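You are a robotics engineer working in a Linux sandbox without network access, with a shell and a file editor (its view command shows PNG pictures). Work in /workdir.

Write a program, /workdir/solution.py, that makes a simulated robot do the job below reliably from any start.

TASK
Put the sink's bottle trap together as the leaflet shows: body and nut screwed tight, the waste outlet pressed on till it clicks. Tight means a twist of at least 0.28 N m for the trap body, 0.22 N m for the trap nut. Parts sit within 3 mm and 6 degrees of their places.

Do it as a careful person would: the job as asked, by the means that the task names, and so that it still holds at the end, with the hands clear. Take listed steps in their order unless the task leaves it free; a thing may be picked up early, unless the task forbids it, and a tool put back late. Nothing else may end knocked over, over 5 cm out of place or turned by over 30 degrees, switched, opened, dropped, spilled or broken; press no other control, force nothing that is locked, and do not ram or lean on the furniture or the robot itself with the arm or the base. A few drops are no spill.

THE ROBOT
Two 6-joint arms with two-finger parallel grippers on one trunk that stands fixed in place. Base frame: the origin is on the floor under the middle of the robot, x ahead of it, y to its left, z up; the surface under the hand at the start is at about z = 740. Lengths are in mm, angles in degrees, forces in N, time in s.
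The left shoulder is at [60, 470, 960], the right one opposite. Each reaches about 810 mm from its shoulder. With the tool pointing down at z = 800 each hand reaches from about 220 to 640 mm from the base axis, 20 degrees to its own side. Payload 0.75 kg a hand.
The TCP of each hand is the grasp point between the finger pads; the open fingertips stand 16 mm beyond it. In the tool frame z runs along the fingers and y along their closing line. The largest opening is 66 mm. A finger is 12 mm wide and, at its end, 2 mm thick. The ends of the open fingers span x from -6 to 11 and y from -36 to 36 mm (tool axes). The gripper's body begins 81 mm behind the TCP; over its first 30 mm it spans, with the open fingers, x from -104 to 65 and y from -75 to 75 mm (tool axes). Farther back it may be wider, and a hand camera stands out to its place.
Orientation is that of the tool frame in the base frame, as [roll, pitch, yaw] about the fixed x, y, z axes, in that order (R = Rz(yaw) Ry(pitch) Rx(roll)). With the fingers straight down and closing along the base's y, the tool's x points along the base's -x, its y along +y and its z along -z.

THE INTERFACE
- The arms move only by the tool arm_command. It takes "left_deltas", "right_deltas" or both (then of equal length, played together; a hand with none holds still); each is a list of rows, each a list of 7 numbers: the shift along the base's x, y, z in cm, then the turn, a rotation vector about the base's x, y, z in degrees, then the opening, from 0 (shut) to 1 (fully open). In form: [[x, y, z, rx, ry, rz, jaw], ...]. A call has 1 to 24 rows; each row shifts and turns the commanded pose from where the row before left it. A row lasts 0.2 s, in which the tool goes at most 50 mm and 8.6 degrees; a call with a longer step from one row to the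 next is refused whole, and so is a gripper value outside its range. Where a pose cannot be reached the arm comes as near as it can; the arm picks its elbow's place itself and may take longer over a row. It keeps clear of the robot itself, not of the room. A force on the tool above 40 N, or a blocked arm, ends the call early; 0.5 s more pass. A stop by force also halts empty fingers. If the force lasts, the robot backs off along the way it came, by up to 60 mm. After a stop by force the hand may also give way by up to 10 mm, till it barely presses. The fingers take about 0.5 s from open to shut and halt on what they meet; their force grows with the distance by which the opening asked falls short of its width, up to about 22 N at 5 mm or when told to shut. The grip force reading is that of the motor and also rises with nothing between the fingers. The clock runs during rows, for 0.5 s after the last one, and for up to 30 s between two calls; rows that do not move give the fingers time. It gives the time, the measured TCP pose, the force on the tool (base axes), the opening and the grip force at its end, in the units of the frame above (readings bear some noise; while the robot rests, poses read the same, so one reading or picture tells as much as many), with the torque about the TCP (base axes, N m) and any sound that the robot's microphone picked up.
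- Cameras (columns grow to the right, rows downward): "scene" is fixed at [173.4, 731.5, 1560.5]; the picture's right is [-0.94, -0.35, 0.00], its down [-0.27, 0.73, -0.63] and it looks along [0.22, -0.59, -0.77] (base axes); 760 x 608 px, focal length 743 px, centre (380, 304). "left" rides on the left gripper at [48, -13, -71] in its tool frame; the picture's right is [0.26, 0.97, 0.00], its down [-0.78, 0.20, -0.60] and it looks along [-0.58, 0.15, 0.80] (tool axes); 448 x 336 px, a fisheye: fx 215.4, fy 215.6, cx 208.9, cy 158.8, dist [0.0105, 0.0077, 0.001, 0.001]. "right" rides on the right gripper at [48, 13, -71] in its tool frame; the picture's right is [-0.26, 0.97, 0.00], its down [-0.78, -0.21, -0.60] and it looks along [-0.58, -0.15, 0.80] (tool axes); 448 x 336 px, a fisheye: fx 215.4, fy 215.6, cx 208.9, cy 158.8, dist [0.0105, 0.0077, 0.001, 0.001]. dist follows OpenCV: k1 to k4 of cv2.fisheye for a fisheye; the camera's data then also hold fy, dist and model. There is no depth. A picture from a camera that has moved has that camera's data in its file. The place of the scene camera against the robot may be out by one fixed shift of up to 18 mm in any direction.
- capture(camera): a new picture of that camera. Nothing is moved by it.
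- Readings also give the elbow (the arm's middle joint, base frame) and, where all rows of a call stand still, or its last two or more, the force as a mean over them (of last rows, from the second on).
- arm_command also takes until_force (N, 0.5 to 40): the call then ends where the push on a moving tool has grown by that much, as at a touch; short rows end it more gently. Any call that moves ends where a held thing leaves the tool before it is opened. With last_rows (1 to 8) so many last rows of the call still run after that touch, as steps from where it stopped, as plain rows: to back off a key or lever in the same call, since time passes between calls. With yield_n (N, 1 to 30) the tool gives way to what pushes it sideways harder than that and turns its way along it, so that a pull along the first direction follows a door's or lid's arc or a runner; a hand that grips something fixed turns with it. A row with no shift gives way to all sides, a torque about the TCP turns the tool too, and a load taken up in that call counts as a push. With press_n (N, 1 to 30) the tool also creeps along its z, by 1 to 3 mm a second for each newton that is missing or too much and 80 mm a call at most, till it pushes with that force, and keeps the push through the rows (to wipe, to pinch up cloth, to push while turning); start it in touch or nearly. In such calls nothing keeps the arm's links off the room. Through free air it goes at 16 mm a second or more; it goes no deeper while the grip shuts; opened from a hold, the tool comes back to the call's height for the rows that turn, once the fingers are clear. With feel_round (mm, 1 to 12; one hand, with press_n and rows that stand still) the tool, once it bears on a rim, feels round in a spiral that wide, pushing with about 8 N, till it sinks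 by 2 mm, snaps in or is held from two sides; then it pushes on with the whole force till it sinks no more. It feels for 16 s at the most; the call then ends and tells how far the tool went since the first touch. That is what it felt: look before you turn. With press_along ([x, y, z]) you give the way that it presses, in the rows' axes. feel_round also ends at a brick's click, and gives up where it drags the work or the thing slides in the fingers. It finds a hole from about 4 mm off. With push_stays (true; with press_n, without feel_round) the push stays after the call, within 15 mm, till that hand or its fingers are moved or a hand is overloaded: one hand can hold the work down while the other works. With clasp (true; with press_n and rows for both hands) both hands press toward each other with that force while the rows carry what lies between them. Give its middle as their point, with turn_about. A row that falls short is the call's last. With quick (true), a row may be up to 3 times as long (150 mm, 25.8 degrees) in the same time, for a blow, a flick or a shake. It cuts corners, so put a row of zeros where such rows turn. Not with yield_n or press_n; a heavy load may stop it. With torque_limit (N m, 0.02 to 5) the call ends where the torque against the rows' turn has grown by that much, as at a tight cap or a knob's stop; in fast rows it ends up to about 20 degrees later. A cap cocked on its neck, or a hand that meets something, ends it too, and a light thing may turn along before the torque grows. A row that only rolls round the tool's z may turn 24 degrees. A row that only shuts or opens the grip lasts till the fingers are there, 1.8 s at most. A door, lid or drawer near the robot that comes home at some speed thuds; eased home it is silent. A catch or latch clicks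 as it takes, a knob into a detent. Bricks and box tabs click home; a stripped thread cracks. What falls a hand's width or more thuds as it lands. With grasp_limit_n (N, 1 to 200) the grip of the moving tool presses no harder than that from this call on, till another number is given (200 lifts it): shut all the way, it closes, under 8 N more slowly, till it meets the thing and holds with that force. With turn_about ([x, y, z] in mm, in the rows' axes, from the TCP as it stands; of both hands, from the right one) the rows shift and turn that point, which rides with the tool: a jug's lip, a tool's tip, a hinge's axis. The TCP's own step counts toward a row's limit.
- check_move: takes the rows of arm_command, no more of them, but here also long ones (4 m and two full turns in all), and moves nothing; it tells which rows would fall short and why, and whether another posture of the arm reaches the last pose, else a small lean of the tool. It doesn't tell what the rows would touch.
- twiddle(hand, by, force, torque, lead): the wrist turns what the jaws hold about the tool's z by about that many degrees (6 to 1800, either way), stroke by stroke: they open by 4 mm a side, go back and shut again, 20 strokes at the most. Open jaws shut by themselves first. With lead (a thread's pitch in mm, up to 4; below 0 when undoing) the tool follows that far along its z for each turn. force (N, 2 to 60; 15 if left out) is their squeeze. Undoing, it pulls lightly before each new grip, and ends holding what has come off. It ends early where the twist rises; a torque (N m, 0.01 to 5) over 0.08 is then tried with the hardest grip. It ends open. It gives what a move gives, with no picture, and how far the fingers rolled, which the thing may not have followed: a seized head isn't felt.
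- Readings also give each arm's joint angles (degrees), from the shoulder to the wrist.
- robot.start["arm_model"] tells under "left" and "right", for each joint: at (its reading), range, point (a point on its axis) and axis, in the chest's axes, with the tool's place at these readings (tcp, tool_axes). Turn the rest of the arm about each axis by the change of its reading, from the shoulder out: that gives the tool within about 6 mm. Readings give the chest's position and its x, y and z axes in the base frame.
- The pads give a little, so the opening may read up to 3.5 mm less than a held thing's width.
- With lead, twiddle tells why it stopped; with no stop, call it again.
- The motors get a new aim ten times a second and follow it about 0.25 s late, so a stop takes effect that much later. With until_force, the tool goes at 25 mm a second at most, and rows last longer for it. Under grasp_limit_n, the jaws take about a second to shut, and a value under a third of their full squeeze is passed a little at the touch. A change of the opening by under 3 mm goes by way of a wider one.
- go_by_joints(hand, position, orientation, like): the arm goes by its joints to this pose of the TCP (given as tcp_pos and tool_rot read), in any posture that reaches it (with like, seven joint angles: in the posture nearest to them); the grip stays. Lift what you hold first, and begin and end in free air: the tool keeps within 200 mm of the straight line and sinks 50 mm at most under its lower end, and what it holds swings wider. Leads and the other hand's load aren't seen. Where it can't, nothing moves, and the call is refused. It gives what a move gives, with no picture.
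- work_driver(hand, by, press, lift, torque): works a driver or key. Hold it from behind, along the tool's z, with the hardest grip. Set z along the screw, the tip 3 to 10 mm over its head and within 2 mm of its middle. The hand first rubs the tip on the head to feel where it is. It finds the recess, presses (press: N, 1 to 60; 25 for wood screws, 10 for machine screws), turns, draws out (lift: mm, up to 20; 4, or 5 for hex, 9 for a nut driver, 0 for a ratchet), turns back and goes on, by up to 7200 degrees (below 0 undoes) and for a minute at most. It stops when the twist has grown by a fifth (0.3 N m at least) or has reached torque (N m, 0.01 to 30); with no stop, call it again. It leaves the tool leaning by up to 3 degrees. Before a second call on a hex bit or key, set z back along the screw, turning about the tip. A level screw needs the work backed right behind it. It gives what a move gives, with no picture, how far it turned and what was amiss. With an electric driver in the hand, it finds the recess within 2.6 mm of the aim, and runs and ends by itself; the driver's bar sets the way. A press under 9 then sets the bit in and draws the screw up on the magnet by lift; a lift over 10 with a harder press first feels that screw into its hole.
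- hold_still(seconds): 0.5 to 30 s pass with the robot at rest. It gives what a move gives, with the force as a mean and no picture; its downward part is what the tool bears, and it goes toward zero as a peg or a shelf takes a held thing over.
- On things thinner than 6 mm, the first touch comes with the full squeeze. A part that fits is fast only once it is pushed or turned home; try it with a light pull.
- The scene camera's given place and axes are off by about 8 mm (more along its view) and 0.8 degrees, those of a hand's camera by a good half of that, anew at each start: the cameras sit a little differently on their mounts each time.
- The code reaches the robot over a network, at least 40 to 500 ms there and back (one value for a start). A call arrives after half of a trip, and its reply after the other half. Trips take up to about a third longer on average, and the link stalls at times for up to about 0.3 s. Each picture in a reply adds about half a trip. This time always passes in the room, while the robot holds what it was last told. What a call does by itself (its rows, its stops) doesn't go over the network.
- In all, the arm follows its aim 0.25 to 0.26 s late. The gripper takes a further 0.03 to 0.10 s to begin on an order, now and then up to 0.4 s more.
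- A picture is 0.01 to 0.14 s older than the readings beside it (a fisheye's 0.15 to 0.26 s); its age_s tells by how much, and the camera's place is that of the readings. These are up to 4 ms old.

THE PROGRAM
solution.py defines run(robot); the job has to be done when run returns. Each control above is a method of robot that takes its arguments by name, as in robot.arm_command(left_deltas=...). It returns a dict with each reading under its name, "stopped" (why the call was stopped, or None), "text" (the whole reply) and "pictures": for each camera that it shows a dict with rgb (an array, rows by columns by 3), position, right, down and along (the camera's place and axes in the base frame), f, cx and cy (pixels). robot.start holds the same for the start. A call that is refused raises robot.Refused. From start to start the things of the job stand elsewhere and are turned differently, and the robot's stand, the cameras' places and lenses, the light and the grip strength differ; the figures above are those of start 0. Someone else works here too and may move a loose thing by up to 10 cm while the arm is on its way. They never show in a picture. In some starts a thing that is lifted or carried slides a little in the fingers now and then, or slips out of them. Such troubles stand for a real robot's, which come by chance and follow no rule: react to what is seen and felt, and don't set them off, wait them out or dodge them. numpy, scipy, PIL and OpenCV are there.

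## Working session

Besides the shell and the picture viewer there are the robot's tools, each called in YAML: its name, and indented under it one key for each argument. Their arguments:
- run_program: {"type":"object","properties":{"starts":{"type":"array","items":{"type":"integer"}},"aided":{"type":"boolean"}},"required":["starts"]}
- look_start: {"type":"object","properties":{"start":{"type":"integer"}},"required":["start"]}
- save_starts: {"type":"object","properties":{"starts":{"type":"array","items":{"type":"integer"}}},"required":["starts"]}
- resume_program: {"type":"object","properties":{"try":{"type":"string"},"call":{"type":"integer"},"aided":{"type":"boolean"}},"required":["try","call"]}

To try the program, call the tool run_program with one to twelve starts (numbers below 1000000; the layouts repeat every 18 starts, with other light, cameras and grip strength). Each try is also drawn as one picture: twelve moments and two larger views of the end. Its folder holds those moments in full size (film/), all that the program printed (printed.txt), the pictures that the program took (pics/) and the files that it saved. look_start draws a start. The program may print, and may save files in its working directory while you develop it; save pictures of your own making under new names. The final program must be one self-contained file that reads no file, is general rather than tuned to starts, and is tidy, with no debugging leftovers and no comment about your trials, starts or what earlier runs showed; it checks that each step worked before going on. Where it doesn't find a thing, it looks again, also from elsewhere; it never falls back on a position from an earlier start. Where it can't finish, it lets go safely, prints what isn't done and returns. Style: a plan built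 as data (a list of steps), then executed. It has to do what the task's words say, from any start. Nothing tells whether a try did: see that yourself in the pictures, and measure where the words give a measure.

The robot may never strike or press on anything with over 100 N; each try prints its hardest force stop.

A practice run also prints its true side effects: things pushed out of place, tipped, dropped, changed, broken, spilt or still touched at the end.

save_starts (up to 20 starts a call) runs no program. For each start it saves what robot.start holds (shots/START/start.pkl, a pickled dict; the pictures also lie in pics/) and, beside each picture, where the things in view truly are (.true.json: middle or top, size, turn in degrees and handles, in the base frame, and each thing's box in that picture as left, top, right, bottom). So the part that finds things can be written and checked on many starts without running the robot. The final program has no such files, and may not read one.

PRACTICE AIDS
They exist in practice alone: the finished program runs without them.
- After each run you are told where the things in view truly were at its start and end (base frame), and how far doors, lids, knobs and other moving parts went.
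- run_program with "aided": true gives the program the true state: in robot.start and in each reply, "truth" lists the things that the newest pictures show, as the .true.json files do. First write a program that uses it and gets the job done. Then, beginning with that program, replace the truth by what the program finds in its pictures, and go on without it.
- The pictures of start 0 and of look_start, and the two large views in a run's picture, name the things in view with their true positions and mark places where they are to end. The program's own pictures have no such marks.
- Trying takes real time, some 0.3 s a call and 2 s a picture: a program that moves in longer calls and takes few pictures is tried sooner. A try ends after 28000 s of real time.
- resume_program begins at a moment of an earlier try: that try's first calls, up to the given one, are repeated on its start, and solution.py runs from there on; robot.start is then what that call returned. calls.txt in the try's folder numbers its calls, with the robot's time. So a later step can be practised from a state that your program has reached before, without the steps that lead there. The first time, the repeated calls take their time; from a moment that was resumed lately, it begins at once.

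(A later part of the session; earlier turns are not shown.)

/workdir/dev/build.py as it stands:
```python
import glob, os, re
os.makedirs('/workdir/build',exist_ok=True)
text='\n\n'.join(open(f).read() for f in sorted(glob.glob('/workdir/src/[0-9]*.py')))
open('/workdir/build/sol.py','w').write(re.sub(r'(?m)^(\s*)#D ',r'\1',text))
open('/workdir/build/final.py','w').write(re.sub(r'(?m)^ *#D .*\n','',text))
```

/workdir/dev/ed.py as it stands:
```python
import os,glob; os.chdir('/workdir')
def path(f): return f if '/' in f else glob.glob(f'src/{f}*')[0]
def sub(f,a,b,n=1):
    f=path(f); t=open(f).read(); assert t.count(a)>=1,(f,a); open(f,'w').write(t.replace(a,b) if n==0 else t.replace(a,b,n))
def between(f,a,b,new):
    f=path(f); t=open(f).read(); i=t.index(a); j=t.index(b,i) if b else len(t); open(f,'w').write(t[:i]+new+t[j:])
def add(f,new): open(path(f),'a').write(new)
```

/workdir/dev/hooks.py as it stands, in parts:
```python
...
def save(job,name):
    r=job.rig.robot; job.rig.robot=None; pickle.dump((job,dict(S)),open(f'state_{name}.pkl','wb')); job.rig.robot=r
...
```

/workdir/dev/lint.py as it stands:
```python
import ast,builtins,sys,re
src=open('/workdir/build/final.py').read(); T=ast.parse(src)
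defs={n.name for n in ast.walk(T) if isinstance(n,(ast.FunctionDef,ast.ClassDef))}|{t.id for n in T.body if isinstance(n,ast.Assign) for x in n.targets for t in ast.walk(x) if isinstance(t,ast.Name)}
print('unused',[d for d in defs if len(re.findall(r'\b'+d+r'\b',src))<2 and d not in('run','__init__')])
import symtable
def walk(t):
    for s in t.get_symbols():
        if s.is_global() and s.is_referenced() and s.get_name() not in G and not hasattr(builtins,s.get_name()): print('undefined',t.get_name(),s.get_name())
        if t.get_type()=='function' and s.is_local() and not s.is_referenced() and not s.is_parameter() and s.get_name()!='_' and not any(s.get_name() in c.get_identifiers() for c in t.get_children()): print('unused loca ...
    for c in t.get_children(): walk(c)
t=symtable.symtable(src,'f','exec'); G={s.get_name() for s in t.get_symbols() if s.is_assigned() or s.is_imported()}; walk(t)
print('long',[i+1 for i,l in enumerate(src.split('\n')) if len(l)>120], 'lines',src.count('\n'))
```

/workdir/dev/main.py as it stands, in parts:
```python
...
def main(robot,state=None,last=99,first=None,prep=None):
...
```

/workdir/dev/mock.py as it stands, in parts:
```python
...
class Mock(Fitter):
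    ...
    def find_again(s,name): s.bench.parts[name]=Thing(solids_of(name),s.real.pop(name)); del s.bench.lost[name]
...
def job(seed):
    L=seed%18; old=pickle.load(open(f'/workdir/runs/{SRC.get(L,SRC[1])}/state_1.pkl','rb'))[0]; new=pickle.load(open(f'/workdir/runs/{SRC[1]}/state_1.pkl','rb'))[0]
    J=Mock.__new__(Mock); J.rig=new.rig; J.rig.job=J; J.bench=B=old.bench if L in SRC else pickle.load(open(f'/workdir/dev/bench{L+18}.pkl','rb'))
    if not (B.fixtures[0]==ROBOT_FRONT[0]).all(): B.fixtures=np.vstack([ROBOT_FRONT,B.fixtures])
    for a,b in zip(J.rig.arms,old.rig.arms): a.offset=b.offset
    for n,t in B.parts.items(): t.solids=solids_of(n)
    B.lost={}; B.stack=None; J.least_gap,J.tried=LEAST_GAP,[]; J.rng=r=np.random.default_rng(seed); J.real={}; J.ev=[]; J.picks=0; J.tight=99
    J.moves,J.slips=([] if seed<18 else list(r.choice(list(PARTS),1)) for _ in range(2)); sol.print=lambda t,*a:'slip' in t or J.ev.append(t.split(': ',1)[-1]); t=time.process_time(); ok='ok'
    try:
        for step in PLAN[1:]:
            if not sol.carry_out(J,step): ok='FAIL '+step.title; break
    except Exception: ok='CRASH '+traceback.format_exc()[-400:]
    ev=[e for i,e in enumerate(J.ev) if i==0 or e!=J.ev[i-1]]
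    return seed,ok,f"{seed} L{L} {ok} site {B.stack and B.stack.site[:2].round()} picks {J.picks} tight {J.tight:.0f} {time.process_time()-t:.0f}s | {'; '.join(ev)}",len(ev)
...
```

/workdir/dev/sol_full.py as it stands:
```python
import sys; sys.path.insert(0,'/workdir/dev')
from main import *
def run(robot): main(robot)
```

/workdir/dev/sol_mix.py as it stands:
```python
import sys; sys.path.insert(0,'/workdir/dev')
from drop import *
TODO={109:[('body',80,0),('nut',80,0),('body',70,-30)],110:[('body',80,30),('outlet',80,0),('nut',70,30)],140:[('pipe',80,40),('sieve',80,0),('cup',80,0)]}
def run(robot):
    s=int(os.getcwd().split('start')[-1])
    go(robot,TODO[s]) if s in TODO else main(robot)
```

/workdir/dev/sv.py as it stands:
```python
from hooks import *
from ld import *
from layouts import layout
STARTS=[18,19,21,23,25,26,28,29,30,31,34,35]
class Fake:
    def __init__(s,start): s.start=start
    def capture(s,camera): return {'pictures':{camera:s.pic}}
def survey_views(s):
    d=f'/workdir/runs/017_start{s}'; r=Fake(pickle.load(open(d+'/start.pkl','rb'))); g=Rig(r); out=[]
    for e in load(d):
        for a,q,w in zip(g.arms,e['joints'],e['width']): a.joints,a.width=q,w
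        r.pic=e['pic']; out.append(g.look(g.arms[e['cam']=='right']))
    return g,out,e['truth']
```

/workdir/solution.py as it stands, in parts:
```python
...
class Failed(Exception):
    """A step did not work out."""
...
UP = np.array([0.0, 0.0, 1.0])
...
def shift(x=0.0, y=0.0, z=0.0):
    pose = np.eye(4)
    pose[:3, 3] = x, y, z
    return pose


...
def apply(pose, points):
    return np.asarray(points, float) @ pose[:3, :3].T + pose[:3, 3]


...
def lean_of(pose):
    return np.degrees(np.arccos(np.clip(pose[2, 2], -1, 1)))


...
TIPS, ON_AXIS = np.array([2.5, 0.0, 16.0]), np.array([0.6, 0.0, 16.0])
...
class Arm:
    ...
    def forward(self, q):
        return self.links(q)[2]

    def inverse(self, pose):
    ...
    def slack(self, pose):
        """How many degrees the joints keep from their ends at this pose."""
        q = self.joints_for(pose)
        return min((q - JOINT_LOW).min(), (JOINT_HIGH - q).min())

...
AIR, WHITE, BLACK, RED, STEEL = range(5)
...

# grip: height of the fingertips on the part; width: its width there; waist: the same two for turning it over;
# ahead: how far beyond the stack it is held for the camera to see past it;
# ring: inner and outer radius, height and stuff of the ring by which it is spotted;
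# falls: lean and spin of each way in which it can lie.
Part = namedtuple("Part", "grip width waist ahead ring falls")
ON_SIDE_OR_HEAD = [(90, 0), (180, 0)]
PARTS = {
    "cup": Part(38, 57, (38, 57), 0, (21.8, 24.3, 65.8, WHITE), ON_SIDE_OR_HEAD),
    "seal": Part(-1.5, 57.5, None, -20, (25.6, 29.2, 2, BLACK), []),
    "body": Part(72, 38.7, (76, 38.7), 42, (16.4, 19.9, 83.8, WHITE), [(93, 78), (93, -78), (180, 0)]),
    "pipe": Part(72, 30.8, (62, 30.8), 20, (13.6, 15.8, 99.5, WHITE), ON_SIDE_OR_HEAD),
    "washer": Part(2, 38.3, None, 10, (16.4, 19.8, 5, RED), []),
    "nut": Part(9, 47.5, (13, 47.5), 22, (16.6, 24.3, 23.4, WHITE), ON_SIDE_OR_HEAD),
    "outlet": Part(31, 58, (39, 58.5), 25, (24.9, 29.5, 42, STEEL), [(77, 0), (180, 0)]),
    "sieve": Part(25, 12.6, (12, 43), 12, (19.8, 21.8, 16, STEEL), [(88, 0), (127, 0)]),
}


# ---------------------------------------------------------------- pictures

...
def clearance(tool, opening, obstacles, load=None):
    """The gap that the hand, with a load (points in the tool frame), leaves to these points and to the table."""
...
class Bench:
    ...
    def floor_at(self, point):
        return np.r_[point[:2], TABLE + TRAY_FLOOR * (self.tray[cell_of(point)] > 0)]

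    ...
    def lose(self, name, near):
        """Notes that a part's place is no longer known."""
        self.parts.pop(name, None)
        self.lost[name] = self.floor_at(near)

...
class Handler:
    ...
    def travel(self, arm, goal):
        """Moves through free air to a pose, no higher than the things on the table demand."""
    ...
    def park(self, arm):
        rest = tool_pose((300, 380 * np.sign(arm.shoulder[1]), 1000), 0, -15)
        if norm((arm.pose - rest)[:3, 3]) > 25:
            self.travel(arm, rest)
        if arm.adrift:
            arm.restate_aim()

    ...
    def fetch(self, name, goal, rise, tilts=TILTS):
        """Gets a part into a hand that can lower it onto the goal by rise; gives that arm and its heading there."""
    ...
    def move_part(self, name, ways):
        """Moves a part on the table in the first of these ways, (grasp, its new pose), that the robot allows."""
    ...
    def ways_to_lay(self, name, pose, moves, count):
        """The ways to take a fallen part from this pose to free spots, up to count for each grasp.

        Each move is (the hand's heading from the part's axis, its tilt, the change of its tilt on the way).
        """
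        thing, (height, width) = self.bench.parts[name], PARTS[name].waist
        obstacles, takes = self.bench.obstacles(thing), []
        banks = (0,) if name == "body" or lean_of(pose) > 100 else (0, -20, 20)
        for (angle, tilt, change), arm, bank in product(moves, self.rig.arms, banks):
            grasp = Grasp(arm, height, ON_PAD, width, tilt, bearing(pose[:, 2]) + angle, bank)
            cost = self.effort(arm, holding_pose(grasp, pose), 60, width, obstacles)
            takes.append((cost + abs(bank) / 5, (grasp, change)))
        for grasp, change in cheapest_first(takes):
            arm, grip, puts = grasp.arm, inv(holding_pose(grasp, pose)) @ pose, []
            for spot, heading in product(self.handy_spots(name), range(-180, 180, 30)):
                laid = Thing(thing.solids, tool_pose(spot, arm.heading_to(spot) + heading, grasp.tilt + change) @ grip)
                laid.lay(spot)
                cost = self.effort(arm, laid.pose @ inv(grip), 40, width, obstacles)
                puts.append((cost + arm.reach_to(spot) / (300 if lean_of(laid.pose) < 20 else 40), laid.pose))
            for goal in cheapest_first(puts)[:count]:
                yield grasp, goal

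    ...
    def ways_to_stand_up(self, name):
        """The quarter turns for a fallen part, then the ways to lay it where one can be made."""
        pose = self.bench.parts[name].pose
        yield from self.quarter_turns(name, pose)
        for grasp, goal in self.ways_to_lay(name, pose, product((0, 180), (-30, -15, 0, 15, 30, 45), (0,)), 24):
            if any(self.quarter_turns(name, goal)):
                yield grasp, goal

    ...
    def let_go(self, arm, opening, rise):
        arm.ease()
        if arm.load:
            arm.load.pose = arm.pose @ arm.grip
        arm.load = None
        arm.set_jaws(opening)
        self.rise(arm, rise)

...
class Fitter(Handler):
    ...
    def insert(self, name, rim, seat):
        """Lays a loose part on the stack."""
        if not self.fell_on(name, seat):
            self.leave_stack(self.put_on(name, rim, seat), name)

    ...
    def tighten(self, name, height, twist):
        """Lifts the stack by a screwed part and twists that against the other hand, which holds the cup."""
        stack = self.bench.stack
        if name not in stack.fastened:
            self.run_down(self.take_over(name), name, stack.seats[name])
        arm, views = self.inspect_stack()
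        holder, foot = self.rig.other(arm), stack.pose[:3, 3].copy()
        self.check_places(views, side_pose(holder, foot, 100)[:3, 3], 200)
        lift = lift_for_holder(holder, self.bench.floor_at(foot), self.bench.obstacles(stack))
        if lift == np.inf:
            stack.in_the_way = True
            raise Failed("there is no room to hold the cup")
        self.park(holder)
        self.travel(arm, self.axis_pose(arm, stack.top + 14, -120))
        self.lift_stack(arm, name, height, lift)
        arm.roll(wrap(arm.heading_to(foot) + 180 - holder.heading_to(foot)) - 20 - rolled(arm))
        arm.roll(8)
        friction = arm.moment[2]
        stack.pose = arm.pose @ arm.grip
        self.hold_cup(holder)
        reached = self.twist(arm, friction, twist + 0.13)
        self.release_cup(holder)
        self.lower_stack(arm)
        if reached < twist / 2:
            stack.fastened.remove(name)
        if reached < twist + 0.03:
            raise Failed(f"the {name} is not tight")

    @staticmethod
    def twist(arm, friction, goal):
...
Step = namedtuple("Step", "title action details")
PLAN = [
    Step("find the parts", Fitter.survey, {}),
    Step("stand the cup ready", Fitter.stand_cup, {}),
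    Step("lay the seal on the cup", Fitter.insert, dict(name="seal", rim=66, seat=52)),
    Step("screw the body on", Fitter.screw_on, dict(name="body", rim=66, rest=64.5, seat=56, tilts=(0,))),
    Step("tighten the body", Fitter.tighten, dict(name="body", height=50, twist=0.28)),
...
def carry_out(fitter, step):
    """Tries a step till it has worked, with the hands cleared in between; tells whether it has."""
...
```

```bash
cd /workdir && python3 - <<'E'
import sys; sys.path.insert(0,'dev')
from ed import *
between('32','# grip: height',None,'''# grip: height of the fingertips on the part; width: its width there;
# waist, heel: the same two for turning it over from its side and from its head;
# ahead: how far beyond the stack it is held for the camera to see past it;
# ring: inner and outer radius, height and stuff of the ring by which it is spotted;
# falls: lean and spin of each way in which it can lie.
Part = namedtuple("Part", "grip width waist heel ahead ring falls")
ON_SIDE_OR_HEAD = [(90, 0), (180, 0)]
ON_SPOUT_OR_HEAD = [(93, 78), (93, -78), (40, 0), (90, 0), (145, 0), (180, 0)]
PARTS = {
    "cup": Part(38, 57, (38, 57), (30, 57), 0, (21.8, 24.3, 65.8, WHITE), ON_SIDE_OR_HEAD),
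    "seal": Part(-1.5, 57.5, None, None, -20, (25.6, 29.2, 2, BLACK), []),
    "body": Part(72, 38.7, (76, 38.7), (10, 58), 42, (16.4, 19.9, 83.8, WHITE), ON_SPOUT_OR_HEAD),
    "pipe": Part(72, 30.8, (62, 30.8), (38, 30.8), 20, (13.6, 15.8, 99.5, WHITE), ON_SIDE_OR_HEAD),
    "washer": Part(2, 38.3, None, None, 10, (16.4, 19.8, 5, RED), []),
    "nut": Part(9, 47.5, (13, 47.5), (12, 47.5), 22, (16.6, 24.3, 23.4, WHITE), ON_SIDE_OR_HEAD),
    "outlet": Part(31, 58, (39, 58.5), (9, 39.3), 25, (24.9, 29.5, 42, STEEL), [(77, 0), (180, 0)]),
    "sieve": Part(25, 12.6, (12, 43), (12, 43), 12, (19.8, 21.8, 16, STEEL), [(88, 0), (127, 0)]),
}
''')
sub('60','''        thing, (height, width) = self.bench.parts[name], PARTS[name].waist
        obstacles, takes = self.bench.obstacles(thing), []
        banks = (0,) if name == "body" or lean_of(pose) > 100 else (0, -20, 20)
''','''        thing, head_down = self.bench.parts[name], lean_of(pose) > 100
        height, width = PARTS[name].heel if head_down else PARTS[name].waist
        obstacles, takes = self.bench.obstacles(thing), []
        banks = (0,) if name == "body" or head_down else (0, -20, 20)
''')
sub('70','''        if reached < twist + 0.03:
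            raise Failed(f"the {name} is not tight")
''','''        if reached < twist + 0.03:
            raise Failed(f"the {name} is not tight")
        print(f"The {name} is tightened with {reached:.2f} N m.")
''')
open('dev/drop2.py','w').write('''from main import *
def drop(job,name,r):
    arm,h=job.fetch(name,np.array([380.,60,740]),20); spot=job.bench.floor_at(arm.origin[:3,3])
    for k in range(200):
        q=arm.joints+(0,0,0,r.uniform(-50,50),r.uniform(-50,20),0); P=arm.forward(q)
        P=shift(*spot+(r.uniform(60,110)+PARTS[name].grip)*UP-apply(P,TIPS))@P
        if arm.slack(P)>2 and arm.inverse(P)[4]>10 and clearance(P,66,job.obstacles(arm,arm.load))>25 and lean_of(P@arm.grip)>20-k/8: break
    job.travel(arm,P); job.let_go(arm,66,0); job.bench.lose(name,spot); job.park(arm); say('--- dropped',name,'from',spot,tr(name))
def recover(job,name):
    for _ in range(8):
        if name in job.bench.lost: job.find_again(name); say('--- found',name,tr(name),'lean %.0f'%lean_of(job.bench.parts[name].pose))
        if lean_of(job.bench.parts[name].pose)<20: return say('--- recovered',name,tr(name))
        job.move_part(name,job.ways_to_stand_up(name))
    raise Failed('loop')
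def go(robot,todo,seed):
    r=np.random.default_rng(seed)
    def prep(job):
        sol.carry_out(job,PLAN[0]); save(job,1); gone=[]
        for name in todo:
            if name in gone or S['calls']>650: continue
            sol.ATTEMPTS=2
            if not sol.carry_out(job,Step('d',lambda j:drop(j,name,r),{})): say('--- NOT PICKED',name,tr(name)); gone.append(name); continue
            S['step']=1; save(job,'d%d'%S['calls'])
            if not sol.carry_out(job,Step('r',lambda j:recover(j,name),{})): say('--- NOT RECOVERED',name,tr(name)); gone.append(name)
    main(robot,prep=prep,first=0,last=0)
''')
open('dev/sol_drop.py','w').write('''import sys; sys.path.insert(0,'/workdir/dev')
from drop2 import *
REST=[['pipe','outlet','seal'],['nut','sieve','washer'],['outlet','pipe','nut'],['sieve','seal','pipe']]
def run(robot):
    s=int(os.getcwd().split('start')[-1])
    go(robot,['body','cup','body']+REST[s%4]+['cup','body'],s)
''')
E
python3 dev/build.py; python3 dev/lint.py | head; cp dev/sol_drop.py solution.py; timeout 560 python3 dev/mock.py 18 90 | cut -c1-250 | tail -20
```

```text
unused []
unused local plain_sightings name
unused local residuals places
undefined top self
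unused local inland distance
unused local quarter_turns by
unused local sits stack
long [] lines 1992
71 L17 ok site [346.   6.] picks 11 tight 22 5s | slip body [450. 400.] lean 93 hd -111; The body is tightened with 0.50 N m.; The nut is tightened with 0.50 N m.; moved sieve [360. 170.] lean 0 hd 0
72 L0 ok site [395. 115.] picks 12 tight 13 7s | The body is tightened with 0.50 N m.; The nut is tightened with 0.50 N m.; slip outlet [360. -30.] lean 77 hd -9; moved sieve [470. 150.] lean 0 hd 0
73 L1 ok site [365. 224.] picks 14 tight 16 7s | The body is tightened with 0.50 N m.; slip pipe [410. -20.] lean 90 hd 152; The nut is tightened with 0.50 N m.; moved outlet [ 550. -250.] lean 0 hd 0
74 L2 ok site [395.  85.] picks 12 tight 25 8s | moved seal [290. 270.] lean 0 hd 0; The body is tightened with 0.50 N m.; The nut is tightened with 0.50 N m.; slip sieve [360. -20.] lean 127 hd -147
75 L3 ok site [386. -56.] picks 11 tight 14 18s | slip seal [450. 360.] lean 0 hd 0; The body is tightened with 0.50 N m.; moved nut [490. -50.] lean 0 hd 0; no hand can get at the nut.; move_stack; The nut is tightened with 0.50 N m.
76 L4 ok site [346.  16.] picks 12 tight 23 7s | The body is tightened with 0.50 N m.; moved washer [460. 130.] lean 0 hd 0; The nut is tightened with 0.50 N m.; slip outlet [ 630. -260.] lean 180 hd 90
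77 L5 ok site [376.  66.] picks 12 tight 15 8s | moved cup [460. 150.] lean 0 hd 0; The body is tightened with 0.50 N m.; The nut is tightened with 0.50 N m.; slip outlet [570.  30.] lean 77 hd 5
78 L6 ok site [366. -46.] picks 12 tight 7 5s | The body is tightened with 0.50 N m.; slip pipe [490.  30.] lean 90 hd -86; moved nut [ 680. -170.] lean 0 hd 0; The nut is tightened with 0.50 N m.
79 L7 ok site [346.  16.] picks 11 tight 11 9s | moved cup [300. 110.] lean 0 hd 0; The body is tightened with 0.50 N m.; The nut is tightened with 0.50 N m.; slip sieve [420. 190.] lean 88 hd -157
80 L8 ok site [ 365. -165.] picks 16 tight 9 10s | The body is tightened with 0.50 N m.; slip nut [270. 140.] lean 90 hd 102; The nut is tightened with 0.50 N m.; moved sieve [280.   0.] lean 0 hd 0
81 L9 ok site [366.  66.] picks 13 tight 23 7s | moved cup [400. 120.] lean 0 hd 0; The body is tightened with 0.50 N m.; slip pipe [620. -70.] lean 180 hd -25; The nut is tightened with 0.50 N m.
82 L10 ok site [ 395. -185.] picks 14 tight 24 9s | The body is tightened with 0.50 N m.; moved nut [380.  90.] lean 0 hd 0; The nut is tightened with 0.50 N m.; slip sieve [400. 110.] lean 88 hd -98
83 L11 ok site [494. 144.] picks 12 tight 25 6s | slip body [570. 360.] lean 93 hd -100; The body is tightened with 0.50 N m.; moved nut [ 420. -170.] lean 0 hd 0; The nut is tightened with 0.50 N m.
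84 L12 ok site [ 345. -165.] picks 13 tight 16 7s | The body is tightened with 0.50 N m.; moved nut [270. 100.] lean 0 hd 0; slip nut [250. 150.] lean 180 hd -133; The nut is tightened with 0.50 N m.
85 L13 ok site [396.  65.] picks 11 tight 17 7s | slip cup [400. 100.] lean 90 hd 150; The body is tightened with 0.50 N m.; moved nut [510. 160.] lean 0 hd 0; The nut is tightened with 0.50 N m.
86 L14 ok site [366.  76.] picks 10 tight 18 5s | The body is tightened with 0.50 N m.; slip washer [360. 170.] lean 0 hd 0; The nut is tightened with 0.50 N m.; moved sieve [ 380. -210.] lean 0 hd 0
87 L15 ok site [445.  85.] picks 12 tight 29 6s | The body is tightened with 0.50 N m.; moved washer [200. 100.] lean 0 hd 0; slip washer [240.  10.] lean 0 hd 0; The nut is tightened with 0.50 N m.
88 L16 ok site [345. 195.] picks 11 tight 31 5s | slip seal [420. 370.] lean 0 hd 0; The body is tightened with 0.50 N m.; moved washer [360.  70.] lean 0 hd 0; The nut is tightened with 0.50 N m.
89 L17 ok site [346.   6.] picks 10 tight 23 6s | The body is tightened with 0.50 N m.; slip washer [350. 190.] lean 0 hd 0; The nut is tightened with 0.50 N m.; moved outlet [370. 230.] lean 0 hd 0
70 of 72
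```

```bash
cd /workdir && sed -i "s/sol.print=lambda t,\*a:'slip' in t or/sol.print=lambda t,*a:'slip' in t or 'tightened' in t or/" dev/mock.py
```

```text
(no output)
```

run_program:
  starts: [300,301,302,303,304,305,306,307,308,309,310,311]
  aided: true

```text
start 300: the program ran to its end; ended at 766 s after 472 calls; force stops 0; side effects: none; picture: runs/030_start300/film.png
truly, at the start (base frame, mm): trap cup middle [512.0, 49.0, 773.0], turned 14.0 degrees; black trap seal middle [366.0, 317.0, 754.0], turned -96.0 degrees; inlet pipe middle [555.0, -107.0, 790.0], turned 172.0 degrees; red washer middle [304.0, 118.0, 744.0], turned -44.0 degrees; waste sieve middle [424.0, -79.0, 762.0], turned -180.0 degrees; trap body middle [401.0, 96.0, 782.0], turned 43.0 degrees; trap nut middle [283.0, 14.0, 752.0], turned 72.0 degrees; waste outlet middle [527.0, -283.0, 761.0], turned 81.0 degrees; blue tray middle [408.0, -125.0, 746.0], turned -90.0 degrees; blue tray middle [427.0, 275.0, 746.0], turned -96.0 degrees
truly, at the end (base frame, mm): trap cup middle [576.0, -26.0, 769.0], turned 41.0 degrees; black trap seal middle [355.0, 288.0, 750.0], turned -97.0 degrees; inlet pipe middle [300.0, -289.0, 790.0], turned -72.0 degrees; red washer middle [304.0, 118.0, 744.0], turned -44.0 degrees; waste sieve middle [424.0, -79.0, 762.0], turned -180.0 degrees; trap body middle [444.0, 215.0, 786.0], turned -104.0 degrees; trap nut middle [283.0, 14.0, 752.0], turned 72.0 degrees; waste outlet middle [535.0, -274.0, 761.0], turned 74.0 degrees; blue tray middle [427.0, 276.0, 746.0], turned -96.0 degrees; bottle trap leaflet middle [706.0, 224.0, 873.0], turned -82.0 degrees; blue tray middle [408.0, -125.0, 746.0], turned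 -90.0 degrees
crashed

start 301: the program ran to its end; ended at 1031 s after 593 calls; force stops 0; side effects: none; picture: runs/030_start301/film.png
truly, at the start (base frame, mm): trap cup middle [396.0, 90.0, 773.0], turned 177.0 degrees; black trap seal middle [284.0, 345.0, 754.0], turned -88.0 degrees; inlet pipe middle [443.0, -189.0, 790.0], turned -138.0 degrees; red washer middle [234.0, 153.0, 744.0], turned 23.0 degrees; waste sieve middle [301.0, 43.0, 758.0], turned -135.0 degrees; trap body middle [400.0, 299.0, 786.0], turned 100.0 degrees; trap nut middle [475.0, 127.0, 752.0], turned -169.0 degrees; waste outlet middle [333.0, -204.0, 761.0], turned 87.0 degrees; blue tray middle [358.0, -75.0, 746.0], turned -90.0 degrees; blue tray middle [350.0, 312.0, 746.0], turned -88.0 degrees; bottle trap leaflet middle [654.0, 253.0, 873.0], turned -90.0 degrees
truly, at the end (base frame, mm): trap cup middle [332.0, 154.0, 773.0], turned 73.0 degrees; black trap seal middle [284.0, 345.0, 754.0], turned -88.0 degrees; inlet pipe middle [443.0, -189.0, 790.0], turned -138.0 degrees; red washer middle [248.0, 79.0, 744.0], turned -98.0 degrees; waste sieve middle [339.0, 36.0, 758.0], turned -153.0 degrees; trap body middle [350.0, 266.0, 786.0], turned -87.0 degrees; trap nut middle [390.0, -78.0, 756.0], turned 72.0 degrees; waste outlet middle [333.0, -204.0, 761.0], turned 87.0 degrees; blue tray middle [350.0, 312.0, 746.0], turned -88.0 degrees; bottle trap leaflet middle [654.0, 253.0, 873.0], turned -90.0 degrees; blue tray middle [358.0, -75.0, 746.0], turned -90.0 degrees

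start 302: the program ran to its end; ended at 1000 s after 569 calls; force stops 0; side effects: none; picture: runs/030_start302/film.png
truly, at the start (base frame, mm): trap cup middle [312.0, 80.0, 773.0], turned 30.0 degrees; black trap seal middle [293.0, 343.0, 754.0], turned -86.0 degrees; inlet pipe middle [446.0, 126.0, 790.0], turned 86.0 degrees; red washer middle [300.0, 161.0, 744.0], turned 88.0 degrees; waste sieve middle [455.0, -226.0, 758.0], turned 112.0 degrees; trap body middle [356.0, 252.0, 786.0], turned -173.0 degrees; trap nut middle [509.0, -31.0, 752.0], turned 143.0 degrees; waste outlet middle [349.0, -243.0, 761.0], turned -165.0 degrees; blue tray middle [317.0, -68.0, 746.0], turned -88.0 degrees; blue tray middle [361.0, 313.0, 746.0], turned -86.0 degrees
truly, at the end (base frame, mm): trap cup middle [390.0, 52.0, 773.0], turned -129.0 degrees; inlet pipe middle [462.0, 120.0, 790.0], turned 87.0 degrees; red washer middle [300.0, 161.0, 744.0], turned 88.0 degrees; waste sieve middle [455.0, -226.0, 758.0], turned 112.0 degrees; trap body middle [430.0, 286.0, 786.0], turned 21.0 degrees; trap nut middle [500.0, 31.0, 752.0], turned 128.0 degrees; waste outlet middle [352.0, -253.0, 761.0], turned -165.0 degrees; blue tray middle [361.0, 310.0, 746.0], turned -86.0 degrees; bottle trap leaflet middle [671.0, 260.0, 873.0], turned -102.0 degrees; blue tray middle [317.0, -68.0, 746.0], turned -88.0 degrees
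crashed

start 303: the program ran to its end; ended at 986 s after 534 calls; force stops 0; side effects: none; picture: runs/030_start303/film.png
truly, at the start (base frame, mm): trap cup middle [459.0, 2.0, 773.0], turned -41.0 degrees; black trap seal middle [307.0, 259.0, 754.0], turned -80.0 degrees; inlet pipe middle [357.0, -214.0, 794.0], turned 81.0 degrees; red washer middle [211.0, 15.0, 744.0], turned 88.0 degrees; waste sieve middle [392.0, -335.0, 758.0], turned -102.0 degrees; trap body middle [413.0, 267.0, 786.0], turned 38.0 degrees; trap nut middle [337.0, 41.0, 752.0], turned -98.0 degrees; waste outlet middle [527.0, -222.0, 761.0], turned 13.0 degrees; blue tray middle [377.0, 236.0, 746.0], turned -80.0 degrees; blue tray middle [358.0, -175.0, 746.0], turned -90.0 degrees; bottle trap leaflet middle [670.0, 129.0, 873.0], turned -88.0 degrees
truly, at the end (base frame, mm): trap cup middle [443.0, 261.0, 777.0], turned 131.0 degrees; black trap seal middle [308.0, 258.0, 754.0], turned -115.0 degrees; inlet pipe middle [356.0, -199.0, 794.0], turned 51.0 degrees; red washer middle [211.0, 15.0, 744.0], turned 88.0 degrees; waste sieve middle [399.0, -181.0, 760.0], turned 3.0 degrees; trap body middle [534.0, 212.0, 769.0], turned 91.0 degrees; trap nut middle [337.0, 41.0, 752.0], turned -98.0 degrees; waste outlet middle [527.0, -222.0, 761.0], turned 13.0 degrees; blue tray middle [377.0, 236.0, 746.0], turned -80.0 degrees; blue tray middle [358.0, -175.0, 746.0], turned -90.0 degrees

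start 304: the program ran to its end; ended at 218 s after 112 calls; force stops 0; side effects: none; picture: runs/030_start304/film.png
truly, at the start (base frame, mm): trap cup middle [327.0, 172.0, 773.0], turned -84.0 degrees; black trap seal middle [402.0, 371.0, 754.0], turned -94.0 degrees; inlet pipe middle [540.0, 77.0, 790.0], turned -17.0 degrees; red washer middle [337.0, 61.0, 744.0], turned -107.0 degrees; waste sieve middle [425.0, -60.0, 762.0], turned 112.0 degrees; trap body middle [455.0, 120.0, 782.0], turned -74.0 degrees; trap nut middle [462.0, -231.0, 752.0], turned -74.0 degrees; waste outlet middle [555.0, 151.0, 761.0], turned -100.0 degrees; blue tray middle [453.0, -78.0, 746.0], turned -91.0 degrees; blue tray middle [464.0, 332.0, 746.0], turned -94.0 degrees; bottle trap leaflet middle [769.0, 248.0, 873.0], turned -94.0 degrees
truly, at the end (base frame, mm): trap cup middle [327.0, 172.0, 773.0], turned -84.0 degrees; black trap seal middle [402.0, 371.0, 754.0], turned -94.0 degrees; inlet pipe middle [540.0, 77.0, 790.0], turned -17.0 degrees; red washer middle [337.0, 61.0, 744.0], turned -107.0 degrees; waste sieve middle [421.0, -60.0, 762.0], turned 109.0 degrees; trap body middle [499.0, -55.0, 769.0], turned -177.0 degrees; trap nut middle [462.0, -231.0, 752.0], turned -74.0 degrees; waste outlet middle [555.0, 151.0, 761.0], turned -100.0 degrees; blue tray middle [453.0, -78.0, 746.0], turned -91.0 degrees; blue tray middle [464.0, 332.0, 746.0], turned -94.0 degrees; bottle trap leaflet middle [769.0, 248.0, 873.0], turned -94.0 degrees
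crashed

start 305: the program ran to its end; ended at 1101 s after 651 calls; force stops 0; side effects: none; picture: runs/030_start305/film.png
truly, at the start (base frame, mm): trap cup middle [491.0, 200.0, 773.0], turned 139.0 degrees; black trap seal middle [356.0, 432.0, 754.0], turned -93.0 degrees; inlet pipe middle [575.0, -33.0, 790.0], turned 118.0 degrees; red washer middle [346.0, 241.0, 744.0], turned -63.0 degrees; waste sieve middle [291.0, 145.0, 758.0], turned 154.0 degrees; trap body middle [459.0, 446.0, 786.0], turned 86.0 degrees; trap nut middle [423.0, -189.0, 752.0], turned 116.0 degrees; waste outlet middle [397.0, 156.0, 761.0], turned -78.0 degrees; blue tray middle [408.0, -25.0, 746.0], turned -90.0 degrees; blue tray middle [419.0, 393.0, 746.0], turned -93.0 degrees; bottle trap leaflet middle [706.0, 287.0, 873.0], turned -102.0 degrees
truly, at the end (base frame, mm): trap cup middle [307.0, -296.0, 773.0], turned 28.0 degrees; black trap seal middle [356.0, 432.0, 754.0], turned -93.0 degrees; inlet pipe middle [647.0, -42.0, 756.0], turned 87.0 degrees; red washer middle [353.0, 237.0, 744.0], turned -75.0 degrees; waste sieve middle [298.0, 156.0, 758.0], turned 133.0 degrees; trap body middle [384.0, -10.0, 786.0], turned -118.0 degrees; trap nut middle [422.0, -186.0, 752.0], turned 141.0 degrees; waste outlet middle [397.0, 156.0, 761.0], turned -78.0 degrees; blue tray middle [419.0, 393.0, 746.0], turned -93.0 degrees; bottle trap leaflet middle [706.0, 287.0, 873.0], turned -102.0 degrees; blue tray middle [408.0, -25.0, 746.0], turned -90.0 degrees

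start 306: the program ran to its end; ended at 978 s after 580 calls; force stops 0; side effects: none; picture: runs/030_start306/film.png
truly, at the start (base frame, mm): trap cup middle [391.0, 164.0, 773.0], turned -10.0 degrees; black trap seal middle [328.0, 378.0, 754.0], turned -81.0 degrees; inlet pipe middle [531.0, 203.0, 790.0], turned 147.0 degrees; red washer middle [274.0, 160.0, 744.0], turned -125.0 degrees; waste sieve middle [518.0, 131.0, 758.0], turned 79.0 degrees; trap body middle [450.0, 327.0, 786.0], turned 83.0 degrees; trap nut middle [331.0, -172.0, 752.0], turned 65.0 degrees; waste outlet middle [322.0, 17.0, 765.0], turned -52.0 degrees; blue tray middle [408.0, -25.0, 746.0], turned -90.0 degrees; blue tray middle [397.0, 353.0, 746.0], turned -81.0 degrees; bottle trap leaflet middle [678.0, 355.0, 873.0], turned -88.0 degrees
truly, at the end (base frame, mm): trap cup middle [379.0, 136.0, 773.0], turned -135.0 degrees; black trap seal middle [328.0, 378.0, 754.0], turned -81.0 degrees; inlet pipe middle [555.0, 202.0, 790.0], turned 131.0 degrees; red washer middle [274.0, 160.0, 744.0], turned -125.0 degrees; waste sieve middle [518.0, 131.0, 758.0], turned 79.0 degrees; trap body middle [316.0, -208.0, 782.0], turned 119.0 degrees; trap nut middle [472.0, -39.0, 756.0], turned -47.0 degrees; waste outlet middle [341.0, -7.0, 765.0], turned -49.0 degrees; blue tray middle [397.0, 353.0, 746.0], turned -81.0 degrees; bottle trap leaflet middle [678.0, 355.0, 873.0], turned -88.0 degrees

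start 307: the program ran to its end; ended at 1167 s after 668 calls; force stops 0; side effects: none; picture: runs/030_start307/film.png
truly, at the start (base frame, mm): trap cup middle [533.0, 184.0, 773.0], turned -43.0 degrees; black trap seal middle [417.0, 397.0, 754.0], turned -90.0 degrees; inlet pipe middle [381.0, -7.0, 794.0], turned 24.0 degrees; red washer middle [446.0, 150.0, 744.0], turned 102.0 degrees; waste sieve middle [313.0, 151.0, 758.0], turned 167.0 degrees; trap body middle [530.0, 389.0, 786.0], turned -29.0 degrees; trap nut middle [405.0, -157.0, 752.0], turned -154.0 degrees; waste outlet middle [538.0, -178.0, 761.0], turned -175.0 degrees; blue tray middle [458.0, -25.0, 746.0], turned -90.0 degrees; blue tray middle [482.0, 363.0, 746.0], turned -90.0 degrees; bottle trap leaflet middle [748.0, 279.0, 873.0], turned -86.0 degrees
truly, at the end (base frame, mm): trap cup middle [326.0, 246.0, 773.0], turned -151.0 degrees; black trap seal middle [425.0, 411.0, 752.0], turned -124.0 degrees; inlet pipe middle [310.0, -247.0, 790.0], turned -153.0 degrees; red washer middle [446.0, 150.0, 744.0], turned 102.0 degrees; trap body middle [623.0, 305.0, 784.0], turned 77.0 degrees; trap nut middle [405.0, -157.0, 752.0], turned -154.0 degrees; blue tray middle [482.0, 363.0, 746.0], turned -90.0 degrees

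start 308: the program ran to its end; ended at 1066 s after 695 calls; force stops 0; side effects: none; picture: runs/030_start308/film.png
truly, at the start (base frame, mm): trap cup middle [437.0, 70.0, 773.0], turned -110.0 degrees; black trap seal middle [293.0, 299.0, 754.0], turned -96.0 degrees; inlet pipe middle [515.0, -203.0, 790.0], turned -65.0 degrees; red washer middle [272.0, -5.0, 744.0], turned -63.0 degrees; waste sieve middle [455.0, -26.0, 758.0], turned 35.0 degrees; trap body middle [454.0, 279.0, 786.0], turned -61.0 degrees; trap nut middle [283.0, 75.0, 752.0], turned 158.0 degrees; waste outlet middle [301.0, -225.0, 765.0], turned -158.0 degrees; blue tray middle [344.0, -197.0, 746.0], turned -82.0 degrees; blue tray middle [354.0, 257.0, 746.0], turned -96.0 degrees; bottle trap leaflet middle [643.0, 138.0, 873.0], turned -83.0 degrees
truly, at the end (base frame, mm): trap cup middle [374.0, 194.0, 777.0], turned 0.0 degrees; black trap seal middle [297.0, 292.0, 754.0], turned -111.0 degrees; inlet pipe middle [348.0, -321.0, 790.0], turned 25.0 degrees; red washer middle [272.0, -5.0, 744.0], turned -63.0 degrees; waste sieve middle [455.0, -26.0, 758.0], turned 35.0 degrees; trap body middle [363.0, 293.0, 786.0], turned 69.0 degrees; trap nut middle [279.0, 75.0, 752.0], turned 158.0 degrees; waste outlet middle [204.0, -224.0, 769.0], turned -73.0 degrees; blue tray middle [354.0, 258.0, 746.0], turned -96.0 degrees; blue tray middle [344.0, -197.0, 746.0], turned -83.0 degrees; bottle trap leaflet middle [643.0, 138.0, 873.0], turned -83.0 degrees

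start 309: the program ran to its end; ended at 1623 s after 871 calls; force stops 0; side effects: trap body is still touched; picture: runs/030_start309/film.png
truly, at the start (base frame, mm): trap cup middle [482.0, 104.0, 773.0], turned -96.0 degrees; black trap seal middle [393.0, 350.0, 754.0], turned -90.0 degrees; inlet pipe middle [427.0, -183.0, 790.0], turned 120.0 degrees; red washer middle [343.0, 431.0, 744.0], turned 163.0 degrees; waste sieve middle [529.0, -210.0, 758.0], turned -111.0 degrees; trap body middle [385.0, 98.0, 782.0], turned 59.0 degrees; trap nut middle [552.0, -44.0, 756.0], turned 101.0 degrees; waste outlet middle [579.0, 46.0, 761.0], turned -105.0 degrees; blue tray middle [458.0, 315.0, 746.0], turned -90.0 degrees; blue tray middle [458.0, -75.0, 746.0], turned -90.0 degrees
truly, at the end (base frame, mm): trap cup middle [497.0, 31.0, 777.0], turned -49.0 degrees; black trap seal middle [393.0, 350.0, 754.0], turned -90.0 degrees; red washer middle [334.0, 437.0, 744.0], turned -157.0 degrees; waste sieve middle [521.0, -257.0, 758.0], turned -100.0 degrees; trap body middle [227.0, 215.0, 777.0], turned -46.0 degrees; trap nut middle [323.0, -275.0, 752.0], turned -53.0 degrees; waste outlet middle [580.0, 46.0, 761.0], turned -105.0 degrees; blue tray middle [458.0, 315.0, 746.0], turned -90.0 degrees; blue tray middle [458.0, -75.0, 746.0], turned -90.0 degrees

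start 310: the program ran to its end; ended at 823 s after 472 calls; force stops 0; side effects: none; picture: runs/030_start310/film.png
truly, at the start (base frame, mm): trap cup middle [531.0, 24.0, 773.0], turned 31.0 degrees; black trap seal middle [288.0, 322.0, 754.0], turned -88.0 degrees; inlet pipe middle [513.0, -89.0, 794.0], turned -12.0 degrees; red washer middle [496.0, 129.0, 744.0], turned 94.0 degrees; waste sieve middle [441.0, 25.0, 758.0], turned 137.0 degrees; trap body middle [382.0, 312.0, 786.0], turned -115.0 degrees; trap nut middle [303.0, 95.0, 752.0], turned 19.0 degrees; waste outlet middle [562.0, -194.0, 761.0], turned 106.0 degrees; blue tray middle [409.0, -131.0, 746.0], turned -88.0 degrees; blue tray middle [354.0, 289.0, 746.0], turned -88.0 degrees
truly, at the end (base frame, mm): trap cup middle [472.0, -14.0, 773.0], turned 148.0 degrees; black trap seal middle [288.0, 322.0, 754.0], turned -88.0 degrees; inlet pipe middle [320.0, -295.0, 790.0], turned -153.0 degrees; red washer middle [496.0, 129.0, 744.0], turned 94.0 degrees; waste sieve middle [437.0, 26.0, 758.0], turned 138.0 degrees; trap body middle [421.0, 288.0, 786.0], turned -109.0 degrees; trap nut middle [354.0, -158.0, 756.0], turned 89.0 degrees; waste outlet middle [582.0, -182.0, 761.0], turned 111.0 degrees; blue tray middle [354.0, 289.0, 746.0], turned -88.0 degrees; bottle trap leaflet middle [705.0, 216.0, 873.0], turned -87.0 degrees; blue tray middle [409.0, -131.0, 746.0], turned -88.0 degrees
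crashed

start 311: the program ran to its end; ended at 1010 s after 584 calls; force stops 0; side effects: none; picture: runs/030_start311/film.png
truly, at the start (base frame, mm): trap cup middle [432.0, 115.0, 773.0], turned 38.0 degrees; black trap seal middle [349.0, 396.0, 754.0], turned -83.0 degrees; inlet pipe middle [449.0, -57.0, 794.0], turned -59.0 degrees; red washer middle [336.0, 138.0, 744.0], turned -15.0 degrees; waste sieve middle [536.0, 182.0, 758.0], turned -159.0 degrees; trap body middle [369.0, 306.0, 786.0], turned 166.0 degrees; trap nut middle [380.0, -85.0, 756.0], turned -168.0 degrees; waste outlet middle [553.0, -36.0, 761.0], turned -108.0 degrees; blue tray middle [418.0, 370.0, 746.0], turned -83.0 degrees; bottle trap leaflet middle [698.0, 295.0, 873.0], turned -95.0 degrees; blue tray middle [408.0, -70.0, 746.0], turned -76.0 degrees
truly, at the end (base frame, mm): trap cup middle [331.0, -301.0, 773.0], turned 137.0 degrees; black trap seal middle [356.0, 416.0, 753.0], turned -102.0 degrees; inlet pipe middle [422.0, -80.0, 760.0], turned -14.0 degrees; red washer middle [336.0, 137.0, 744.0], turned -16.0 degrees; waste sieve middle [531.0, 186.0, 758.0], turned 178.0 degrees; trap body middle [420.0, -239.0, 782.0], turned -33.0 degrees; trap nut middle [379.0, -85.0, 756.0], turned -168.0 degrees; waste outlet middle [553.0, -36.0, 761.0], turned -108.0 degrees; blue tray middle [417.0, 377.0, 746.0], turned -84.0 degrees; blue tray middle [408.0, -71.0, 746.0], turned -76.0 degrees; bottle trap leaflet middle [698.0, 295.0, 873.0], turned -95.0 degrees
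```

```bash
cd /workdir; cat > dev/ds.sh <<'E'
for d in /workdir/runs/$1_start*; do echo "## ${d##*start}"; grep -h -- "---\|TROUBLE\|CRASH\|Error\|  move " $d/dbg.txt | sed 's/--- //; s/ from \[[^]]*\] [a-z]*//; s/recovered.*/OK|/; s/found [a-z]* [a-z]*/found/; s/ yaw[-0-9]*//; s/the [a-z]* arm stopped short: //; s/stopped in row.*hand): //; s/; the commanded.*//; s/move [a-z]* to \[[^]]*\] lean/mv/; s/TROUBLE/!/; s/  */ /g; s/\.//g' | tr '\n' ' ' | tr '|' '\n' | grep "!\|NOT\|CRASH\|found.*found" | cut -c1-${2:-520}; echo "   ok: $(grep -c -- '--- recovered' $d/dbg.txt) of $(grep -c -- '--- dropped' $d/dbg.txt), moves $(grep -c '  move .*lean [1-9]' $d/dbg.txt)"; done
E
sh dev/ds.sh 030; grep -A12 CRASH runs/030_start304/dbg.txt | tail -8
```

```text
## 300
[61] dropped body [453 190] z726 t106 [79] found [453 190] z726 t106 lean 105 [80] mv 105 to 15 [125] found [441 237] z744 t0 lean 0 [125] OK
 [148] dropped cup [576 -26] z730 t90 [168] found [576 -26] z730 t90 lean 90 [168] ! no hand can get at the cup [173] ! no hand can get at the cup [177] NOT RECOVERED cup cup [576 -26] z730 t90 [194] dropped body [431 221] z744 t0 [212] found [431 221] z744 t0 lean 0 [212] OK
 [389] ! the held thing left the tool [434] dropped body [412 205] z727 t83 [452] found [412 205] z727 t83 lean 84 [453] mv 84 to 0 [472] OK
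 [472] CRASH Traceback (most recent call last): AttributeError: 'NoneType' object has no attribute 'pose' 
   ok: 6 of 7, moves 4
## 301
   ok: 8 of 8, moves 10
## 302
 [413] ! no hand can get at the nut [436] dropped nut [500 31] z740 t0 [457] found [500 31] z740 t0 lean 0 [457] OK
 [569] CRASH Traceback (most recent call last): AttributeError: 'NoneType' object has no attribute 'pose' 
   ok: 8 of 8, moves 4
## 303
[54] dropped body [534 212] z715 t110 [160] ! the body can't be seen [280] ! the body can't be seen [285] NOT RECOVERED body body [534 212] z715 t110 [303] dropped cup [454 91] z733 t90 [321] found [454 91] z733 t90 lean 90 [322] mv 90 to 0 [343] OK
 [360] dropped sieve [ 375 -178] z728 t128 [416] found [ 399 -181] z724 t128 lean 127 [416] ! no hand can get at the sieve [421] ! no hand can get at the sieve [425] NOT RECOVERED sieve sieve [ 399 -181] z724 t128 [439] dropped seal [308 258] z752 t0 [457] found [308 258] z752 t0 lean 1 [457] OK
   ok: 4 of 6, moves 1
## 304
[77] dropped body [510 -69] z729 t93 [96] found [510 -69] z729 t93 lean 93 [97] mv 93 to 0 [111] ! the body is not in the fingers [112] ! clearing the held thing left the tool [112] CRASH -- NOT RECOVERED',name,tr(name)); goneappend(name) AttributeError: 'NoneType' object has no attribute 'top' 
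   ok: 0 of 1, moves 1
## 305
 [193] dropped body [484 525] z716 t108 [211] found [484 525] z716 t108 lean 106 [212] mv 106 to 16 [251] found [443 -54] z744 t0 lean 1 [251] OK
 [442] dropped body [548 -48] z730 t103 [562] found [548 -48] z730 t103 lean 101 [562] ! no hand can get at the body [568] mv 101 to 101 [598] mv 100 to 10 [646] found [384 -10] z744 t0 lean 0 [646] OK
   ok: 8 of 8, moves 6
## 306
[53] dropped body [432 396] z729 t93 [71] found [432 396] z729 t93 lean 93 [72] mv 93 to 0 [88] ! the held thing left the tool [114] found [452 388] z729 t93 lean 93 [115] mv 93 to 0 [138] OK
   ok: 8 of 8, moves 10
## 307
[56] dropped body [623 305] z722 t118 [165] ! the body can't be seen [280] ! the body can't be seen [285] NOT RECOVERED body body [623 305] z722 t118 [306] dropped cup [458 94] z740 t180 [342] found [458 94] z740 t180 lean 179 [343] mv 179 to 91 [373] mv 91 to 91 [395] mv 91 to 0 [413] OK
 [429] dropped sieve [283 53] z720 t128 [447] found [283 53] z720 t128 lean 127 [448] mv 127 to 37 [489] found [499 -50] z744 t0 lean 1 [489] OK
 [489] ! no hand can get at the seal [515] dropped seal [425 411] z742 t13 [533] found [425 411] z742 t13 lean 12 [533] OK
   ok: 5 of 6, moves 6
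## 308
 [180] dropped body [398 311] z729 t93 [198] found [398 311] z729 t93 lean 92 [199] mv 92 to 0 [211] ! the held thing left the tool [236] found [378 329] z744 t0 lean 0 [236] OK
 [326] dropped outlet [ 204 -224] z738 t162 [452] ! the outlet can't be seen [574] ! the outlet can't be seen [579] NOT RECOVERED outlet outlet [ 204 -224] z738 t162 [579] ! no hand can get at the seal [597] dropped seal [297 292] z752 t0 [615] found [297 292] z752 t0 lean 0 [615] OK
   ok: 7 of 8, moves 4
## 309
[55] ! the held thing left the tool [94] dropped body [355 82] z725 t93 [112] found [355 82] z725 t93 lean 93 [113] mv 93 to 0 [135] OK
 [153] dropped cup [499 31] z737 t73 [264] ! the cup can't be seen [381] ! the cup can't be seen [386] NOT RECOVERED cup cup [499 31] z737 t73 [400] dropped body [335 140] z740 t0 [418] found [335 140] z740 t0 lean 1 [418] OK
 [641] dropped body [227 214] z718 t157 [744] ! the body can't be seen [862] ! the body can't be seen [867] NOT RECOVERED body body [227 215] z718 t157 
   ok: 5 of 7, moves 3
## 310
 [127] dropped cup [472 -14] z728 t81 [148] found [472 -14] z728 t81 lean 86 [148] ! no hand can get at the cup [153] ! no hand can get at the cup [157] NOT RECOVERED cup cup [472 -14] z728 t81 [177] dropped body [379 272] z744 t0 [195] found [379 272] z744 t0 lean 0 [195] OK
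 [472] CRASH Traceback (most recent call last): AttributeError: 'NoneType' object has no attribute 'pose' 
   ok: 6 of 7, moves 5
## 311
 [186] dropped body [403 306] z721 t106 [204] found [403 306] z721 t106 lean 105 [206] mv 105 to 105 [225] mv 104 to 14 [246] found [396 230] z725 t93 lean 93 [247] mv 93 to 93 [267] mv 92 to 0 [288] OK
 [378] dropped pipe [422 -80] z744 t90 [396] found [422 -80] z744 t90 lean 90 [396] ! no hand can get at the pipe [401] ! no hand can get at the pipe [405] NOT RECOVERED pipe pipe [422 -80] z744 t90 [421] dropped cup [ 261 -297] z734 t90 [439] found [ 261 -297] z734 t90 lean 90 [440] mv 90 to 90 [462] mv 89 to 0 [488] OK
   ok: 7 of 8, moves 10
  File "/workdir/build/sol.py", line 2001, in clear_hands
    return fitter.clear_hands()
           ~~~~~~~~~~~~~~~~~~^^
  File "/workdir/build/sol.py", line 1954, in clear_hands
    self.put_back(arm)
    ~~~~~~~~~~~~~^^^^^
  File "/workdir/build/sol.py", line 1966, in put_back
    self.let_go(arm, MAX_OPENING, bench.stack.top + 14 - apply(inv(arm.grip), TIPS)[2])
```

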